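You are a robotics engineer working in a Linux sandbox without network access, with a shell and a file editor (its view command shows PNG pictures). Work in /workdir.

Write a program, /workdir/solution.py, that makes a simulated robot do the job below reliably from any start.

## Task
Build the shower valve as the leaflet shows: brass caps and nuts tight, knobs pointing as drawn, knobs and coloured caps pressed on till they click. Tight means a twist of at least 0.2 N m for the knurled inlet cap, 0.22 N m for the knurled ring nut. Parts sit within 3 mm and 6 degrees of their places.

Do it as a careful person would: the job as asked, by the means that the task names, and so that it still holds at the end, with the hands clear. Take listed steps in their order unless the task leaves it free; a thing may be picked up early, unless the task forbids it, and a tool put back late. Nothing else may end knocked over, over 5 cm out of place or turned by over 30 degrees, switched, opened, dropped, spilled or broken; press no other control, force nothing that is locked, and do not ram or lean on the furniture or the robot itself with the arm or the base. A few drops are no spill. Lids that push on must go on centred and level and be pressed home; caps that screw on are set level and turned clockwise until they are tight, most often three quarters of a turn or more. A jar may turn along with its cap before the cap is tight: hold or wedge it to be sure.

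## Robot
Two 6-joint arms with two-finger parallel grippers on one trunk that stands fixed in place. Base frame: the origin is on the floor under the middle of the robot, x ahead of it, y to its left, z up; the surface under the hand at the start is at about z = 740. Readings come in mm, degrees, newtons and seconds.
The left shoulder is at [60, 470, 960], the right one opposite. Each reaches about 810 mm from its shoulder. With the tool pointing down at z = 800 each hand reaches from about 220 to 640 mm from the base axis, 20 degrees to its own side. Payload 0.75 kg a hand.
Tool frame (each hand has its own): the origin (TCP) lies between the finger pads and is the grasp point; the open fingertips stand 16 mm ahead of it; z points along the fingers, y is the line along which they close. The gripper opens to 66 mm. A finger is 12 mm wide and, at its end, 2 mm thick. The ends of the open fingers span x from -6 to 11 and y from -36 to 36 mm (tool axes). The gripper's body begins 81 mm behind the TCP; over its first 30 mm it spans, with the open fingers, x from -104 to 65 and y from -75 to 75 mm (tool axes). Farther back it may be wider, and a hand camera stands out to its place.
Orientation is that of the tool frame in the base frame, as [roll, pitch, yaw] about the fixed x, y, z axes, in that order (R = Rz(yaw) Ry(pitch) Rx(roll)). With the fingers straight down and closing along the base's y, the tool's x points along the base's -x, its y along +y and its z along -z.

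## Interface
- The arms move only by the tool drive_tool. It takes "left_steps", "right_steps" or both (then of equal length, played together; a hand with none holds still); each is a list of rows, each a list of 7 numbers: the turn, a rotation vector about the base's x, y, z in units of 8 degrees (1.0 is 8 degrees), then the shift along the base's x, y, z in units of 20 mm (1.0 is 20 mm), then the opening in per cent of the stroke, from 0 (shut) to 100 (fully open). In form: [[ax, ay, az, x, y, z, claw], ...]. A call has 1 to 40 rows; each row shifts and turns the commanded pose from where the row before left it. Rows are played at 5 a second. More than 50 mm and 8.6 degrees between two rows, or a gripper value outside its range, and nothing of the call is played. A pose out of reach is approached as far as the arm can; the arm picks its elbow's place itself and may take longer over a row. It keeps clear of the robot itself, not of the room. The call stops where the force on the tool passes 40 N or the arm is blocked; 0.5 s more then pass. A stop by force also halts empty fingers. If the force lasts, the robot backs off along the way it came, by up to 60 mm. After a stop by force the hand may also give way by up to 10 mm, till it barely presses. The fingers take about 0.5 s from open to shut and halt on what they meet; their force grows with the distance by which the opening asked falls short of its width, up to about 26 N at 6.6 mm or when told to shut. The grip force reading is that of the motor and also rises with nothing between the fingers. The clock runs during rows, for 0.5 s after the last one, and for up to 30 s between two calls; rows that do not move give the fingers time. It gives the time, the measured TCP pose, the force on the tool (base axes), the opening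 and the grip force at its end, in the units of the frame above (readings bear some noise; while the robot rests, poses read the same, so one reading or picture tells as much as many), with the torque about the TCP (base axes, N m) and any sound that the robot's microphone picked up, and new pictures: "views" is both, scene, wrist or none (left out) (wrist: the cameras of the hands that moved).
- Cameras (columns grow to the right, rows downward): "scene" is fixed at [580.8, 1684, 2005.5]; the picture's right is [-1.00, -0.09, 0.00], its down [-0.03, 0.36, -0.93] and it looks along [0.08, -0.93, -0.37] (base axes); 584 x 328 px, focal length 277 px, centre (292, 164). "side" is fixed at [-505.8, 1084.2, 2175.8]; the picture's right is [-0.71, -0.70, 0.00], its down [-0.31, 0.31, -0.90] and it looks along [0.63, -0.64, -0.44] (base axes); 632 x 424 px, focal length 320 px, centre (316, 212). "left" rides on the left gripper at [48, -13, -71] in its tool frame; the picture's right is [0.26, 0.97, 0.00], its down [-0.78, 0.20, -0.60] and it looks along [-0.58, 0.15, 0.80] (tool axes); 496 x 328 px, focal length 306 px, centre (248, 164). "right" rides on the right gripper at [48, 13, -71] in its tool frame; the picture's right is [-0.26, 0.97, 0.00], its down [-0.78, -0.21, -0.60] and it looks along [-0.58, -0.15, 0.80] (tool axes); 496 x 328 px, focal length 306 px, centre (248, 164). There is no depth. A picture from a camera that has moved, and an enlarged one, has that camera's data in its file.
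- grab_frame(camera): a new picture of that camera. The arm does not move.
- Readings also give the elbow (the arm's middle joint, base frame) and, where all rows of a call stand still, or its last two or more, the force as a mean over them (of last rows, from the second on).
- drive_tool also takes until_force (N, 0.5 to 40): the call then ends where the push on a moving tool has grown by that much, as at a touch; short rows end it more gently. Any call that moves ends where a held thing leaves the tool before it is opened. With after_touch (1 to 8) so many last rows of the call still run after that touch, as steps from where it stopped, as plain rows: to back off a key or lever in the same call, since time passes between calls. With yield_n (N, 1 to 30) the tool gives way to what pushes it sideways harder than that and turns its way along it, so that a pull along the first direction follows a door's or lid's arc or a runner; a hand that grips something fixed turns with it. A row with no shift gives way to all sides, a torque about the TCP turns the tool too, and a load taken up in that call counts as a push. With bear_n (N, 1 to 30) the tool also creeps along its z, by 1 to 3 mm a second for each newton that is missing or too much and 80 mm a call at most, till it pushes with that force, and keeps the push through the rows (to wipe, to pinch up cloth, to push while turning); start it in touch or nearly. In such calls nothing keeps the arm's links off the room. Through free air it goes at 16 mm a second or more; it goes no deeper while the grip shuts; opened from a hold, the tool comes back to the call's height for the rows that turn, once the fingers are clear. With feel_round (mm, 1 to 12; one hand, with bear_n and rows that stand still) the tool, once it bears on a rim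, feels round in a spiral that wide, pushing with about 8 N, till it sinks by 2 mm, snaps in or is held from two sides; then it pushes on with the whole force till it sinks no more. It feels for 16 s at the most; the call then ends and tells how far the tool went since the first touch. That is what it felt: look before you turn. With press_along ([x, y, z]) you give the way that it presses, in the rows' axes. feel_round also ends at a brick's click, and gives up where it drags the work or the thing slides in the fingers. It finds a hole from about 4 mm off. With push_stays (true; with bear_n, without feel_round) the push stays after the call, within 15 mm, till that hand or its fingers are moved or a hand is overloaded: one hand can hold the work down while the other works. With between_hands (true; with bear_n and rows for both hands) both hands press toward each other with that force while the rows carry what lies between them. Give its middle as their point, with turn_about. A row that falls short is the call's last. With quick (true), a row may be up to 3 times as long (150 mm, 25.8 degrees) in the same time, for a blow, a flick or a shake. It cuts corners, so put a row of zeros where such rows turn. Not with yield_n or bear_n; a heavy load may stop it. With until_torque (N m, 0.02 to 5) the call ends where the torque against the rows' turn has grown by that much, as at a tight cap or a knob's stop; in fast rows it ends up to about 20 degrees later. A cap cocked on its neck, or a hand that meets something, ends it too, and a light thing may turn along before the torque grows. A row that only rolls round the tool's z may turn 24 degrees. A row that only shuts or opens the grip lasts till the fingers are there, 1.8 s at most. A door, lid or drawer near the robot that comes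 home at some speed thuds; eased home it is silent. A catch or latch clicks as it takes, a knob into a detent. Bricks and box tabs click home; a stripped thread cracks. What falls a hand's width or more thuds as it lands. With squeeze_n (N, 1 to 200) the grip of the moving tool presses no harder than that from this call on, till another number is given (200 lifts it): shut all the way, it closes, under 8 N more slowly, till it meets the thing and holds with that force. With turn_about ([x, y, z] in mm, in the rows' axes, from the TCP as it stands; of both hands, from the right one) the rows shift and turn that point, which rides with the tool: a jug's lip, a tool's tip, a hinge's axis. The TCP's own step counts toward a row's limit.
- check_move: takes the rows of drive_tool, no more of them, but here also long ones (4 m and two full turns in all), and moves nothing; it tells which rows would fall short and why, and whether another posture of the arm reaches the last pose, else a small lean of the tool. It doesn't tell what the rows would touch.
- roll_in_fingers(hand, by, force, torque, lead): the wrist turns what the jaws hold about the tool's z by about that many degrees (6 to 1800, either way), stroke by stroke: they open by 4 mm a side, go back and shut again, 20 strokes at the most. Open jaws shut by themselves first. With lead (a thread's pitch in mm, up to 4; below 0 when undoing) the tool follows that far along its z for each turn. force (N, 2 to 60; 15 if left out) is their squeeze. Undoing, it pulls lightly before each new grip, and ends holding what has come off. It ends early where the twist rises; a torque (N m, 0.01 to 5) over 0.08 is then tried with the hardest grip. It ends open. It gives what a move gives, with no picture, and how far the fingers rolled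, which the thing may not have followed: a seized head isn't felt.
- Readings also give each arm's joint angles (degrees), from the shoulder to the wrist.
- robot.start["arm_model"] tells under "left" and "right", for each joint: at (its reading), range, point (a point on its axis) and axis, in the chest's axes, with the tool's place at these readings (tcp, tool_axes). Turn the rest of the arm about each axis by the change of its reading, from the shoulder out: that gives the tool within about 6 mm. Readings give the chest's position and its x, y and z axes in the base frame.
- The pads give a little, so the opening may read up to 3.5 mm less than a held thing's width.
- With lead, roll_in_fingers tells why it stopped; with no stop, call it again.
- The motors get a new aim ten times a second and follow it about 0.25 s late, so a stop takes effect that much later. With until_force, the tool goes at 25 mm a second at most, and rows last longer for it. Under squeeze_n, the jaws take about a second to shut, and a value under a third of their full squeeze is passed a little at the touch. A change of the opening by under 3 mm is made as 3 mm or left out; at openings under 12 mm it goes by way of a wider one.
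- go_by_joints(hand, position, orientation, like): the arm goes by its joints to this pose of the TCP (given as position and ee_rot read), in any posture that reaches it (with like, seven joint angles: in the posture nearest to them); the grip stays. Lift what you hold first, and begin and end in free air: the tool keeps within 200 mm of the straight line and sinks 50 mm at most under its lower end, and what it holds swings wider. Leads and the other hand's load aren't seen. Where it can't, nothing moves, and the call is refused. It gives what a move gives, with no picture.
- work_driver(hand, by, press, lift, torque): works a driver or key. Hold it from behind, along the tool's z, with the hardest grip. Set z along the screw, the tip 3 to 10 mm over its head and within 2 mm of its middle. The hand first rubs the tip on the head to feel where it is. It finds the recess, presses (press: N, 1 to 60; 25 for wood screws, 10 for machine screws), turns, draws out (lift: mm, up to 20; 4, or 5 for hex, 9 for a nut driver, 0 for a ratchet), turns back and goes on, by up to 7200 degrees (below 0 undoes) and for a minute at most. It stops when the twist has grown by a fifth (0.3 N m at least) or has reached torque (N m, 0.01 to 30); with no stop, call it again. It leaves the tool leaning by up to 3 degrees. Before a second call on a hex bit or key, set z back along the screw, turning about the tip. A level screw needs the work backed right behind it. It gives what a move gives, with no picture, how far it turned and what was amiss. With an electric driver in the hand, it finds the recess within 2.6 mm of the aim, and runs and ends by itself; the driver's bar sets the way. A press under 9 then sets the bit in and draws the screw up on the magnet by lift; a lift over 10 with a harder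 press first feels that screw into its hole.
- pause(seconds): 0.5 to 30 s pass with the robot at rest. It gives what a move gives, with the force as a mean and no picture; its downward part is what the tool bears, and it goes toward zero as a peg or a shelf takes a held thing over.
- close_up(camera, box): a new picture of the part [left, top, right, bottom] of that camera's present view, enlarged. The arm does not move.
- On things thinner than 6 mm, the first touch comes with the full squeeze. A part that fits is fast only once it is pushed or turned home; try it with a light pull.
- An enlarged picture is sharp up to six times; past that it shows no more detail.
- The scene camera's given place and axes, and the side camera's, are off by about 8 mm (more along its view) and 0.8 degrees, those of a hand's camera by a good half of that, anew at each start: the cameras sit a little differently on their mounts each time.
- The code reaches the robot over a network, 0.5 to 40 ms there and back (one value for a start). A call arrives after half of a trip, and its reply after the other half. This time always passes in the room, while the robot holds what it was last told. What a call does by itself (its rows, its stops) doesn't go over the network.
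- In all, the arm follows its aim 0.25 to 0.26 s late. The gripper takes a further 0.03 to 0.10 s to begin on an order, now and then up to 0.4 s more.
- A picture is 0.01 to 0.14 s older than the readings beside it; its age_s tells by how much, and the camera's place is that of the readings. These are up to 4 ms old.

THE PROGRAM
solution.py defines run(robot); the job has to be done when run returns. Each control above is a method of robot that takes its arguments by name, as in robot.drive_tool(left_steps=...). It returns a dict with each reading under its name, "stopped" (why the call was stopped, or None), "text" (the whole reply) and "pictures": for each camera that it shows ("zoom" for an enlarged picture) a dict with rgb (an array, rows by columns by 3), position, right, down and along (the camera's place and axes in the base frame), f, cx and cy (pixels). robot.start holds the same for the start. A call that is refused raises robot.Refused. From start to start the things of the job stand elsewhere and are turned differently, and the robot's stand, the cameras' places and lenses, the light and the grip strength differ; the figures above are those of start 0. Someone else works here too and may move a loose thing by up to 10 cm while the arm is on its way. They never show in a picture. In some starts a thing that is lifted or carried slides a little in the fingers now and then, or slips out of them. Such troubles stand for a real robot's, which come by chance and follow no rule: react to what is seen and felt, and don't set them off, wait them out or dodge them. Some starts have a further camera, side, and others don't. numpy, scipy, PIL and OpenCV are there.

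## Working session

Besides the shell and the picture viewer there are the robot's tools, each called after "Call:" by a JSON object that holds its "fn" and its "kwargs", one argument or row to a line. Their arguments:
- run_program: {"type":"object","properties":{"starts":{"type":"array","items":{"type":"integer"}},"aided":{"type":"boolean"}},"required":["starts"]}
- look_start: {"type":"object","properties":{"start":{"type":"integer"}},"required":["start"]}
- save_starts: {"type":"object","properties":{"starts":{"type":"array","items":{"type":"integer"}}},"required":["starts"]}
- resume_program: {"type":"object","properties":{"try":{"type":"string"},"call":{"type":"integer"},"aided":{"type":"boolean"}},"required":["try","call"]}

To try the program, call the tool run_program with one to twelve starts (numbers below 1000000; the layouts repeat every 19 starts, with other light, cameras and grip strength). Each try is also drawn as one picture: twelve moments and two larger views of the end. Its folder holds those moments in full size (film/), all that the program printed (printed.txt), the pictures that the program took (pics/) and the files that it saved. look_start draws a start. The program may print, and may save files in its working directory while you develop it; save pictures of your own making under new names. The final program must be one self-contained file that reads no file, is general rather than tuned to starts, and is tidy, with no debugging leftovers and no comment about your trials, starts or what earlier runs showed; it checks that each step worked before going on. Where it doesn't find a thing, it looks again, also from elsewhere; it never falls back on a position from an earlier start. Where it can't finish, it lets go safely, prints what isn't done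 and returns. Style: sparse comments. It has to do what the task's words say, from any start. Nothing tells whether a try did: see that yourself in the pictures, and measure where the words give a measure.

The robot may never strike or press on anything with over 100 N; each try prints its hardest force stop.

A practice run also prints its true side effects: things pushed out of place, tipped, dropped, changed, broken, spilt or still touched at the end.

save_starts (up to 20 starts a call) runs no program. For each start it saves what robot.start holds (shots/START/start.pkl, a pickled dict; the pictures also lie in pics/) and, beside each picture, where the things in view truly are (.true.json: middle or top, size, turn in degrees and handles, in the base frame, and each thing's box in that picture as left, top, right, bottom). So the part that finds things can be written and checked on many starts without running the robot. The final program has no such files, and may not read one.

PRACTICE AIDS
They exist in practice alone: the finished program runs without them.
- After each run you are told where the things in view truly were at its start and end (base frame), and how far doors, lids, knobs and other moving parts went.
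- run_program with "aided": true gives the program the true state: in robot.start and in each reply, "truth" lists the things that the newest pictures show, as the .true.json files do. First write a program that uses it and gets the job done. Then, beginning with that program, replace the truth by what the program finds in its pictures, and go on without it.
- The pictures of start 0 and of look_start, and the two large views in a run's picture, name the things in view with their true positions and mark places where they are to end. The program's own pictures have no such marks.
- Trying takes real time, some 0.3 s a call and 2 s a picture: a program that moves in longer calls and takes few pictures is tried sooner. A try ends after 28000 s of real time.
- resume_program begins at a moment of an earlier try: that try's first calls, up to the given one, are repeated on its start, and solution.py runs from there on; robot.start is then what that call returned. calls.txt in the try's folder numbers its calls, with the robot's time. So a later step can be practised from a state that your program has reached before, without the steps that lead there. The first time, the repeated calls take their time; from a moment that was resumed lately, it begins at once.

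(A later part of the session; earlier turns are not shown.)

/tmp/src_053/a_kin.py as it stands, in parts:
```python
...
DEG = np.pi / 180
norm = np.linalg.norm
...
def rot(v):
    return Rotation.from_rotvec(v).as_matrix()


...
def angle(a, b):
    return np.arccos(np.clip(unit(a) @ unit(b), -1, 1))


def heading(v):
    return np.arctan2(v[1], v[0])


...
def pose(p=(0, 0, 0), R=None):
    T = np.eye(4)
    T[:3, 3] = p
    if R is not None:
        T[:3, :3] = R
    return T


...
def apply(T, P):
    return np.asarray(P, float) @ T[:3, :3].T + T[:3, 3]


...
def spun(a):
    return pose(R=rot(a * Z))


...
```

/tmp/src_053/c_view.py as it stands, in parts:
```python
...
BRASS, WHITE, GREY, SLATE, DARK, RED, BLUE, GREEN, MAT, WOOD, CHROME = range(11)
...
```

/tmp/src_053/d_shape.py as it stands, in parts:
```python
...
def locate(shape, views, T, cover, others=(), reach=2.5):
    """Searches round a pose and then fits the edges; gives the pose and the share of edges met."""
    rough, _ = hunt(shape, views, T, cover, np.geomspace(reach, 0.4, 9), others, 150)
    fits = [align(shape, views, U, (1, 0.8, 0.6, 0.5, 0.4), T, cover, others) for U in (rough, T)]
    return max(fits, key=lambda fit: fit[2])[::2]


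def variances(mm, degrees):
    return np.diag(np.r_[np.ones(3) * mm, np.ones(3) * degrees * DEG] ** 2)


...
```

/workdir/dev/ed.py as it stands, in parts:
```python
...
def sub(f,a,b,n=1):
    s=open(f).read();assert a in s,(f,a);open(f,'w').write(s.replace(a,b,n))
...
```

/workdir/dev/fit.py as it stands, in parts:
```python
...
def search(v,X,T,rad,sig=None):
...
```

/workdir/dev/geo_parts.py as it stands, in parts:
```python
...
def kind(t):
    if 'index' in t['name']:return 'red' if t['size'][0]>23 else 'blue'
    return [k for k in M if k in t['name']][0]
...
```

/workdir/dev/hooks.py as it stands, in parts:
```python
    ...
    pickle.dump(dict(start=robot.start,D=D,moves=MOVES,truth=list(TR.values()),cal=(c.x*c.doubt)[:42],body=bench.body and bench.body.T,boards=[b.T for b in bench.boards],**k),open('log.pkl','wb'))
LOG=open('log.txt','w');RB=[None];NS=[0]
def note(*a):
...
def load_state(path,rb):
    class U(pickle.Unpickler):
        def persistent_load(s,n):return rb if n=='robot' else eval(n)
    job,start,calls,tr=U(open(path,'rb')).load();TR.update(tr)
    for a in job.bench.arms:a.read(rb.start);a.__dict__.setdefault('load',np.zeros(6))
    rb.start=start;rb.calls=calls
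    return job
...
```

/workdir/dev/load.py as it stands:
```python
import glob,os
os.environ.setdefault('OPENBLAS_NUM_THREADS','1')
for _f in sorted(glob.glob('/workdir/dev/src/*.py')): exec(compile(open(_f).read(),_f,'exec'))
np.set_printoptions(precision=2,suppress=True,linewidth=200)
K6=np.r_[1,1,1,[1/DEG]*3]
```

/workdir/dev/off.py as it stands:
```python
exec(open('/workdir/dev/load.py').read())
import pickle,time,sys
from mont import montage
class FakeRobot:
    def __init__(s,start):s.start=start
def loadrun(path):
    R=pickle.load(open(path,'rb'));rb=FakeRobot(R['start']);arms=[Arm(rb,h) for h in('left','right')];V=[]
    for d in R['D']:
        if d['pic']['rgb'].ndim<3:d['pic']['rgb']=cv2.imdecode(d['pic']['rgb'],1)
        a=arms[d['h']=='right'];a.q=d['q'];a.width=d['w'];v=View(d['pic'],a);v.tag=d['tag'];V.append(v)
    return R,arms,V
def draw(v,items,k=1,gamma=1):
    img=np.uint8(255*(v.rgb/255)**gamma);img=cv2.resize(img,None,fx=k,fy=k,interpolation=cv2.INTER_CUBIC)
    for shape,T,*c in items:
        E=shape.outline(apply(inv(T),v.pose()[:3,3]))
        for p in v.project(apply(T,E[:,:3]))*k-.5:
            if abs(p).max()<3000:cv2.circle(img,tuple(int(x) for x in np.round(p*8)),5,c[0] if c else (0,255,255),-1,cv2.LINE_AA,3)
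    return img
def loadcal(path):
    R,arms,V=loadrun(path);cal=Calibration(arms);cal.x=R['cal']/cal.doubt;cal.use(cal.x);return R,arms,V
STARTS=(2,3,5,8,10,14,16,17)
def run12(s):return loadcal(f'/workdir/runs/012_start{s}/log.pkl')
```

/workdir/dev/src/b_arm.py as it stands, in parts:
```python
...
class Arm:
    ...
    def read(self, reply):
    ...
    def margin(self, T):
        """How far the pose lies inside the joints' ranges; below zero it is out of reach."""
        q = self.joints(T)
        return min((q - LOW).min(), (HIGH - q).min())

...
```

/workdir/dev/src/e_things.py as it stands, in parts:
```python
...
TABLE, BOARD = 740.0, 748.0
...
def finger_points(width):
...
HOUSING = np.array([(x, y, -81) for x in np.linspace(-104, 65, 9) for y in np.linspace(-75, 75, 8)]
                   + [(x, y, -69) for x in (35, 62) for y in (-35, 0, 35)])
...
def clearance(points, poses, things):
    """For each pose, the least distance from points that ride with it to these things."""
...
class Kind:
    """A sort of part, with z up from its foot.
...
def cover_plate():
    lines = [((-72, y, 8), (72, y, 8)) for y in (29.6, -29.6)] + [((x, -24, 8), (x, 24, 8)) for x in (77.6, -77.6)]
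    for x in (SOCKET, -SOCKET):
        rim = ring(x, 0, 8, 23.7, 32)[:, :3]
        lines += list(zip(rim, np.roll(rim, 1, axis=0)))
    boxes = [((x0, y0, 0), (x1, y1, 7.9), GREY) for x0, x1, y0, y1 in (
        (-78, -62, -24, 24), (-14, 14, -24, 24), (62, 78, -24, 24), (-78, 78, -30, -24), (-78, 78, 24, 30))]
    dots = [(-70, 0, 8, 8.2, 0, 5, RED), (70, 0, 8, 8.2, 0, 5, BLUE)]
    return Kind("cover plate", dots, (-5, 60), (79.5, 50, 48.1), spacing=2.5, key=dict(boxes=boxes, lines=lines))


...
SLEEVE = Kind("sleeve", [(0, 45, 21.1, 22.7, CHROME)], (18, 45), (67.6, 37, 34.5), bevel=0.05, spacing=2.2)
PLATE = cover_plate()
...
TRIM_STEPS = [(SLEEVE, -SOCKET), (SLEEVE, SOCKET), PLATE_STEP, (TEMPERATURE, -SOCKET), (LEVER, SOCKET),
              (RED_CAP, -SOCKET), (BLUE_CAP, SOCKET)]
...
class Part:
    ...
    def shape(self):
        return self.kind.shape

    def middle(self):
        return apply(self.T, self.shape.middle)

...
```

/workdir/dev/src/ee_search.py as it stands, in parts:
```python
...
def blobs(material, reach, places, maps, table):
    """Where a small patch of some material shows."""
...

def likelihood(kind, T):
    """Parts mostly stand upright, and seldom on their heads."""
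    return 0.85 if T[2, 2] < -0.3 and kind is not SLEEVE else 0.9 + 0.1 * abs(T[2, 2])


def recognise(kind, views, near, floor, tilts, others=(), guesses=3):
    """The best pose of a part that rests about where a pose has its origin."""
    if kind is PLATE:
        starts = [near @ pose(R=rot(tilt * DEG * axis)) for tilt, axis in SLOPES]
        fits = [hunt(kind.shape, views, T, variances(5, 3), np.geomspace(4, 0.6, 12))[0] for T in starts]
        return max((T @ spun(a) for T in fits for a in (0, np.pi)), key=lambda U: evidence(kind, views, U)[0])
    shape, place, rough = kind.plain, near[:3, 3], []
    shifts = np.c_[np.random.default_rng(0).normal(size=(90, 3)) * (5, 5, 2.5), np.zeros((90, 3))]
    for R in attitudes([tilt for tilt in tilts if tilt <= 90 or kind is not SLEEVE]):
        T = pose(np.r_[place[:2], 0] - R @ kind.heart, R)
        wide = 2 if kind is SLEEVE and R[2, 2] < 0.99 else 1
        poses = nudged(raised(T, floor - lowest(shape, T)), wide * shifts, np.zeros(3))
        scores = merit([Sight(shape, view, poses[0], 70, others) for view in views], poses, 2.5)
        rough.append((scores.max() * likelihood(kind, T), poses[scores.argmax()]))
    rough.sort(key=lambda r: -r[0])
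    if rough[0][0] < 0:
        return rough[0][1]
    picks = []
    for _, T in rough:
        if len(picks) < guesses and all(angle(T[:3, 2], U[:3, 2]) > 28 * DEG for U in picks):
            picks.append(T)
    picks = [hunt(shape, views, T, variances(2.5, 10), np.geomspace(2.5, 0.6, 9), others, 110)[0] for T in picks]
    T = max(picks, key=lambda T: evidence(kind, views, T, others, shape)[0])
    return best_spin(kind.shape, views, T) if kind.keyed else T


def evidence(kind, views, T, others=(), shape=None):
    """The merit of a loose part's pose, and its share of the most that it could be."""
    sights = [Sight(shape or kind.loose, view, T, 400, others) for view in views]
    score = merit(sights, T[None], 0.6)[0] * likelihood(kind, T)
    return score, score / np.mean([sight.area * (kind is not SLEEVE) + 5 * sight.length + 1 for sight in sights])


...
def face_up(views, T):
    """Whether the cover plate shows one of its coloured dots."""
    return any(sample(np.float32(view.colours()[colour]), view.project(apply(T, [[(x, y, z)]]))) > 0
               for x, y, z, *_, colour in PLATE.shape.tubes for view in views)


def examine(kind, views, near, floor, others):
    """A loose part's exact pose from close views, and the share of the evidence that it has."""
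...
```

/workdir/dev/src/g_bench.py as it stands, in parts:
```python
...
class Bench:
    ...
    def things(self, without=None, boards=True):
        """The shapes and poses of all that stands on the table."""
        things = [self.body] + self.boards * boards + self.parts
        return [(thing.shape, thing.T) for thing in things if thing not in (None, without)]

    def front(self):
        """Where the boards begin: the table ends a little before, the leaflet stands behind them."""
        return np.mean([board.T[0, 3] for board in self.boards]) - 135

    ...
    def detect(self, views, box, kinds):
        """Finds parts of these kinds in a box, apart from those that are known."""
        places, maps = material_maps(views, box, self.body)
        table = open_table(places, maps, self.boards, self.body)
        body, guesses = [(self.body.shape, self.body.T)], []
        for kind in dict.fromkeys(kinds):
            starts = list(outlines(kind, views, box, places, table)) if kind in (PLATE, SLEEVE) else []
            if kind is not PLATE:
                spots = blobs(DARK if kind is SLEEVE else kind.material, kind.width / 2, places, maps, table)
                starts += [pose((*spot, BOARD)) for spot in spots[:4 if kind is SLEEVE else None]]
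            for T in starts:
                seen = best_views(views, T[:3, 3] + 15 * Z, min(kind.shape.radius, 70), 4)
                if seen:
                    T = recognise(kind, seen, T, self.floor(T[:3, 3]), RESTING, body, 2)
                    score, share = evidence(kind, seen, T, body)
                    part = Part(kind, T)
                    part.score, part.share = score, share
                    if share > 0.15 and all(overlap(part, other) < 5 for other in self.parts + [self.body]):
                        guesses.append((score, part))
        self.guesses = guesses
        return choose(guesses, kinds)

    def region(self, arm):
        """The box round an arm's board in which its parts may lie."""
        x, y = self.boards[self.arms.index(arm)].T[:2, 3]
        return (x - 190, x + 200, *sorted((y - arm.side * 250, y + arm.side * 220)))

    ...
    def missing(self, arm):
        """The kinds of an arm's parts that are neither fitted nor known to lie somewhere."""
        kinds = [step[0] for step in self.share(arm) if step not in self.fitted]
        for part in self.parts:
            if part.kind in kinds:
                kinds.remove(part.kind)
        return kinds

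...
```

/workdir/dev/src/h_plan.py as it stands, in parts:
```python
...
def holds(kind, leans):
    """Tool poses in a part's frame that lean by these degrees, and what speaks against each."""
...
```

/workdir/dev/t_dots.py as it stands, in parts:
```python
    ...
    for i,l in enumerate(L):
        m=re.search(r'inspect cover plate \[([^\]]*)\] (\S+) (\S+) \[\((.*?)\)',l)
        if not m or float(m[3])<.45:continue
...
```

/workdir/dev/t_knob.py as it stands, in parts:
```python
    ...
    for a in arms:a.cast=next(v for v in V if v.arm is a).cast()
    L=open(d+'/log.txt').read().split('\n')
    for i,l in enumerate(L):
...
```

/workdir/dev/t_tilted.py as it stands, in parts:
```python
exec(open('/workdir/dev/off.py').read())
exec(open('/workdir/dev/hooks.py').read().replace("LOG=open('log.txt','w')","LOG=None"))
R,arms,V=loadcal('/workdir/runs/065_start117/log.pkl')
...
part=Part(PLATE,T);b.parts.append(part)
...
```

```bash
cd /workdir/dev; export OPENBLAS_NUM_THREADS=1; python - <<'E'
exec(open('/workdir/dev/ed.py').read())
sub('e_things.py','''    return Kind("cover plate", dots, (-5, 60), (79.5, 50, 48.1), spacing=2.5, key=dict(boxes=boxes, lines=lines))
''','''    kind = Kind("cover plate", dots, (-5, 60), (79.5, 50, 48.1), spacing=2.5, key=dict(boxes=boxes, lines=lines))
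    kind.loose.materials[kind.loose.materials == GREY] = kind.loose.stands_out = CHROME
    return kind
''')
sub('ee_search.py','sight.area * (kind is not SLEEVE)','sight.area * (kind not in (SLEEVE, PLATE))')
sub('ee_search.py','''def likelihood(kind, T):''','''def dot_pairs(places, maps, table):
    """Poses of the cover plate between a red and a blue spot that lie as far apart as its dots."""
    reds, blues = (blobs(colour, 5, places, maps, table) for colour in (RED, BLUE))
    return [pose((*(red + blue) / 2, BOARD + 4), rot(heading(blue - red) * Z))
            for red in reds for blue in blues if abs(norm(blue - red) - 140) < 9][:4]


def likelihood(kind, T):''')
sub('g_bench.py','''            if kind is not PLATE:
                spots''','''            if kind is PLATE:
                starts += dot_pairs(places, maps, table)
            else:
                spots''')
E
cat >> t_tilted.py <<'E'
arm=b.arms[1];H=holds(PLATE,range(-25,26,5))
for G,c in H:
  if abs(G[0,2])<.01:
    for a in(0,np.pi):
        U=part.T@spun(a)@G
        print(G[2,3],a,clearance(finger_points(66),U[None],b.things(part)),clearance(HOUSING,U[None],b.things(part)),arm.margin(U)/DEG,U[0,3]-150*U[0,2]-b.front())
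E
python t_tilted.py
```

```text
near [(array([ 699. , -366. ,  759.1]), np.float64(0.0), np.float64(174.0)), (array([ 699. , -407. ,  759.1]), np.float64(0.0), np.float64(174.0)), (array([ 692. , -324. ,  759.1]), np.float64(0.0), np.float64(0.0))]
[((array([ 708. , -327.5,  749.6]), np.float64(5.5), np.float64(-0.2)), np.float64(0.19)), ((array([ 586.9, -298.9,  755.2]), np.float64(15.3), np.float64(-86.6)), np.float64(0.72))] 13
board [(array([715.6, -65. , 759.1]), np.float64(0.0), np.float64(90.0)), (array([ 715.6, -106. ,  759.1]), np.float64(0.0), np.float64(96.0)), (array([715.6,  -2. , 759.1]), np.float64(0.0), np.float64(90.0))]
[((array([714.7, -68. , 740.9]), np.float64(24.0), np.float64(-89.8)), np.float64(0.2)), ((array([ 716.7, -107.3,  740.5]), np.float64(21.2), np.float64(-88.8)), np.float64(0.22)), ((array([713.4,  -5.5, 745. ]), np.float64(18.9), np.float64(88.9)), np.float64(0.15)), ((array([ 585.7, -298.7,  757.4]), np.float64(17.7), np.float64(-86.8)), np.float64(0.63))] 18
4 (array([ 546.5, -277.2,  757.4]), np.float64(8.9), np.float64(-89.3)) 0.72 True 1
15 (array([ 530.5, -363. ,  760.8]), np.float64(0.0), np.float64(-100.7)) 0.88 True 1
26 (array([ 547.6, -291.9,  760.9]), np.float64(0.0), np.float64(-84.4)) 0.89 True 1
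30 (array([ 586. , -299.2,  757.1]), np.float64(16.7), np.float64(-86.5)) 0.75 True 1
inf None
11.0 0 [-1.83] [74.62] -18.627420514701615 296.7188274250974
11.0 3.141592653589793 [-1.88] [76.89] -18.627429768901504 296.34976683913976
18.0 0 [4.88] [81.32] -18.627421688267656 298.7179948653361
18.0 3.141592653589793 [4.82] [83.6] -18.627430830702 298.34893427937857
20.0 0 [6.79] [83.24] -18.627421618189462 299.28918556254723
20.0 3.141592653589793 [6.74] [85.51] -18.62743073072185 298.9201249765896
```

```bash
cd /workdir/dev; export OPENBLAS_NUM_THREADS=1; cat > t_reg.py <<'E'
exec(open('/workdir/dev/off.py').read())
exec(open('/workdir/dev/hooks.py').read().replace("LOG=open('log.txt','w')","LOG=None"))
import glob,re
for d in sum((sorted(glob.glob(f'/workdir/runs/{r}_*')) for r in sys.argv[1:]),[]):
    try:
        R,arms,V=loadcal(d+'/log.pkl')
        class RR:start=R['start']
        job=load_state(d+'/state_cal.pkl',RR());b=job.bench
    except Exception as e:print(d[-12:],'skip',repr(e)[:60]);continue
    for a,o in zip(arms,b.arms):a.cast=o.cast
    L=open(d+'/log.txt').read().split('\n')
    tcal=float(re.search(r't(\d+)\] STATE cal','\n'.join(L))[1])
    idx=[i for i,x in enumerate(R['D']) if x['t']<=tcal+1 and x['h']=='right'][-9:]
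    old=[p for p in b.parts if p.kind in dict(TRIM_STEPS)];b.parts=[p for p in b.parts if p not in old];t=time.time()
    found=b.detect([V[i] for i in idx],b.region(b.arms[1]),b.missing(b.arms[1]))
    diff=[(p.kind.name,round(min([norm(p.middle()-o.middle()) for o in old if o.kind is p.kind],default=999))) for p in found]
    pl=sorted(((round(p.share,2),round(s)) for s,p in b.guesses if p.kind is PLATE),reverse=True)
    out=[]
    for i,l in enumerate(L):
        m=re.search(r'inspect cover plate \[([^\]]*)\] (\S+) (\S+)',l)
        P=next((p for p in found if p.kind is PLATE),None)
        if m and float(m[3])>.45 and P is not None and not out:
            vs=[V[int(x.split()[-1])] for x in L[i+1:i+3] if 'show' in x]
            T,sh=examine(PLATE,vs,P.T,756,[]);out+=[round(sh,2),face_up(vs,T),round(norm(apply(T,PLATE.shape.middle)-np.array(m[1].split(),float)),1),round(angle(T[:3,2],Z)/DEG)]
            j=next(k for k in range(i,len(L)) if 'pre cover' in L[k]);v=V[int(L[j+1].split()[-1])]
            U=locate(PLATE.shape,[v],T,variances((1.5,1.5,.5),(1,1,2)))[0]
            out+=['pre',round(evidence(PLATE,[v],U)[1],2),'off',round(evidence(PLATE,[v],locate(PLATE.shape,[v],T@pose((25,12,0)),variances((1.5,1.5,.5),(1,1,2)))[0])[1],2)]
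    print(d[-12:],len(found),len(old),[x for x in diff if x[1]>4],[(float(a),c) for a,c in pl],*out,round(time.time()-t),flush=True)
    del R,V
E
(python t_reg.py 036 > /tmp/r1.txt 2>&1 &); python t_reg.py 033 > /tmp/r2.txt 2>&1; sleep 15; cat /tmp/r1.txt /tmp/r2.txt
```

```text
036_start111 7 7 [] [(0.72, 2617), (0.71, 2603)] 0.86 True 0.0 0 pre 0.63 off 0.08 28
036_start112 7 7 [] [(0.65, 2329), (0.54, 1936), (0.21, 735)] 0.77 True 0.0 0 pre 0.53 off 0.14 27
036_start113 7 7 [] [(0.74, 2691), (0.74, 2683), (0.2, 605), (0.17, 527)] 0.86 True 0.0 0 pre 0.63 off 0.11 24
036_start117 7 7 [] [(0.74, 2659), (0.73, 2623), (0.22, 662)] 0.84 True 0.0 0 pre 0.65 off 0.15 26
036_start119 7 7 [] [(0.75, 2743), (0.67, 2424), (0.66, 2395), (0.32, 945), (0.16, 552)] 0.84 True 0.0 0 pre 0.7 off 0.09 25
036_start120 7 7 [] [(0.66, 2409), (0.6, 2159), (0.21, 764)] 0.79 True 0.0 0 pre 0.6 off 0.06 25
036_start121 7 7 [] [(0.69, 2511), (0.63, 2309)] 0.74 True 0.1 0 pre 0.66 off 0.02 26
036_start124 7 7 [] [(0.67, 2405), (0.67, 2389), (0.21, 752)] 0.81 True 0.0 0 pre 0.63 off 0.12 29
033_start103 7 7 [] [(0.63, 2263), (0.62, 2247), (0.15, 435)] 0.82 True 0.0 0 pre 0.62 off 0.14 26
033_start104 7 7 [] [(0.68, 2471), (0.68, 2436), (0.21, 640)] 0.75 True 0.0 0 pre 0.66 off 0.13 27
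033_start105 7 7 [] [(0.68, 2454), (0.67, 2380), (0.15, 548)] 27
033_start106 7 7 [] [(0.72, 2618), (0.71, 2583), (0.17, 600)] 0.85 True 0.0 0 pre 0.63 off 0.05 25
033_start107 7 7 [] [(0.68, 2476), (0.68, 2469), (0.57, 2095), (0.25, 715), (0.24, 703)] 0.86 True 0.0 0 pre 0.6 off 0.12 24
033_start108 7 7 [] [(0.69, 2530), (0.66, 2423), (0.18, 642), (0.16, 522)] 0.85 True 0.0 0 pre 0.64 off 0.13 25
033_start109 7 7 [] [(0.67, 2415), (0.64, 2297)] 0.72 True 0.0 0 pre 0.61 off 0.14 24
033_start110 7 7 [] [(0.75, 2735), (0.69, 2503), (0.19, 632), (0.15, 507)] 0.84 True 0.0 0 pre 0.61 off 0.14 24
```

```bash
cd /workdir/dev; export OPENBLAS_NUM_THREADS=1; cat build.py; python build.py; wc ../solution.py; grep -n "note(\|log(\|pickle\|open(" ../solution.py
```

```text
# strips the dev-only statements and writes one file
import ast,glob,sys,re,builtins
src=''.join(open(f).read() for f in sorted(glob.glob('/workdir/dev/src/*.py')));lines=src.split('\n');drop=set()
def dev(n):
    t=ast.unparse(n)
    if isinstance(n,ast.FunctionDef):return n.name=='note'
    if isinstance(n,ast.For):return all(dev(b) for b in n.body)
    if isinstance(n,(ast.Expr,ast.Assign)):return bool(re.match(r'(note\(|show\(|self\.note\(|log\.|log = |text = |self\.guesses|\(?part\.score)',t))
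for n in ast.walk(ast.parse(src)):
    if isinstance(n,ast.stmt) and dev(n):drop|=set(range(n.lineno-1,n.end_lineno))
out='\n'.join(l for i,l in enumerate(lines) if i not in drop)
out=re.sub(r'\n{3,}(?=    |# ---)','\n\n',out);out=re.sub(r'\n{4,}','\n\n\n',out);out=re.sub(r'(\n    [^\n]*\n)\n(# ---)',r'\1\n\n\2',out).rstrip()+'\n'
tree=ast.parse(out);open(sys.argv[1] if len(sys.argv)>1 else '/workdir/solution.py','w').write(out)
loads={n.id for n in ast.walk(tree) if isinstance(n,ast.Name) and isinstance(n.ctx,ast.Load)}|{n.attr for n in ast.walk(tree) if isinstance(n,ast.Attribute) and isinstance(n.ctx,ast.Load)}
stores={n.id for n in ast.walk(tree) if isinstance(n,ast.Name) and isinstance(n.ctx,ast.Store)}|{n.name for n in ast.walk(tree) if isinstance(n,(ast.FunctionDef,ast.ClassDef,ast.ExceptHandler))}|{n.arg for n in ast.walk(tree) if isinstance(n,ast.arg)}|{a.asname or a.name for n in ast.walk(tree) if isinstance(n,(ast.Import,ast.ImportFrom)) for a in n.names}
attrs={n.attr for n in ast.walk(tree) if isinstance(n,ast.Attribute) and isinstance(n.ctx,ast.Store)}
print(len(out.split('\n')),'lines; unused',sorted(map(str,(stores|attrs)-loads-{'_','run','__init__'})),'undefined',{n.id for n in ast.walk(tree) if isinstance(n,ast.Name)}-stores-set(dir(builtins)),'long',sum(len(l)>120 for l in out.split('\n')))
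for f in ast.walk(tree):
    if isinstance(f,ast.FunctionDef):
        N=[n for n in ast.walk(f) if isinstance(n,ast.Name)];u=({n.id for n in N if isinstance(n.ctx,ast.Store)}|{a.arg for a in f.args.args})-{n.id for n in N if isinstance(n.ctx,ast.Load)}-{'_','self'}
        if u:print(f.name,u)
2257 lines; unused [] undefined set() long 2
  2256  14877 108893 ../solution.py
450:        red, green, blue = np.log(cv2.GaussianBlur(self.rgb.astype(np.float32), (0, 0), 0.7) + 8).transpose(2, 0, 1)
```

```bash
cd /workdir/dev; grep -n "note(" src/*.py | head -80
```

```text
src/f_calib.py:84:        self.note(view, mark, met, gap(T, guess), doubt)
src/f_calib.py:114:    def note(self, *a):
src/g_bench.py:76:            note("follow", gap(T, self.body.T) * K6, met)
src/g_bench.py:229:            note("key", area, heading(T[:, 0]) / DEG)
src/g_bench.py:230:        note("inspect", part.kind.name, apply(T, part.shape.middle), angle(T[:3, 2], Z) / DEG, share, truth_near(part.kind, T))
src/g_bench.py:250:            note("SEARCH", kind.name, tries)
src/h_plan.py:185:        note("restand", best[0], angle(best[1][:3, 2], -Z) / DEG, best[2][:3, 3])
src/i_job.py:33:            note("effort", effort, plan and (plan[0].hand, plan[1][:3, 3], angle(plan[1][:3, 2], -Z) / DEG, gap(plan[2], body.T) * K6))
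src/i_job.py:45:                note("slid", arm.force, arm.torque, arm.width, gap(arm.tool() @ held, goal) * K6)
src/i_job.py:48:            note("block", arm.width)
src/i_job.py:63:        note("pre", kind.name, gap(T, part.T) * K6, share)
src/i_job.py:76:            note("touch", arm.width, arm.squeeze)
src/i_job.py:81:        note("grip", arm.width, gap(held, inv(grasp)) * K6, arm.force)
src/i_job.py:112:            note("slid?", gap(U, T)[:3], met, better)
src/i_job.py:116:        note("held", gap(inv(tool) @ T, self.held) * K6, met, arm.width)
src/i_job.py:136:            note("set down", arm.force, gap(arm.tool() @ self.held, goal) * K6)
src/i_job.py:157:        note("body", gap(seen, body.T) * K6, met, gap(side, seen)[:3], met2)
src/i_job.py:221:        note("insert", foot(), *log, arm.heard)
src/i_job.py:260:        note("fits", np.array([fit[1] for fit in fits])) if kind is PLATE else None
src/i_job.py:266:        note("MEASURE", kind.name, F[:3, 3], angle(F[:3, 2], Z) / DEG, heading(F[:, 0]) / DEG, met,
src/i_job.py:297:        note("press", *log, arm.heard)
src/i_job.py:314:        note("tighten", log, arm.width)
src/i_job.py:352:        note("screw", turned / DEG, np.array(peaks), arm.heard)
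src/i_job.py:362:            note("plan", kind.name, part.tilt() / DEG, cost, grasp is not None and angle(grasp[:3, 2], -Z) / DEG)
src/i_job.py:461:                note("TROUBLE", repr(trouble), "" if isinstance(trouble, Trouble) else traceback.format_exc()[-700:])
```

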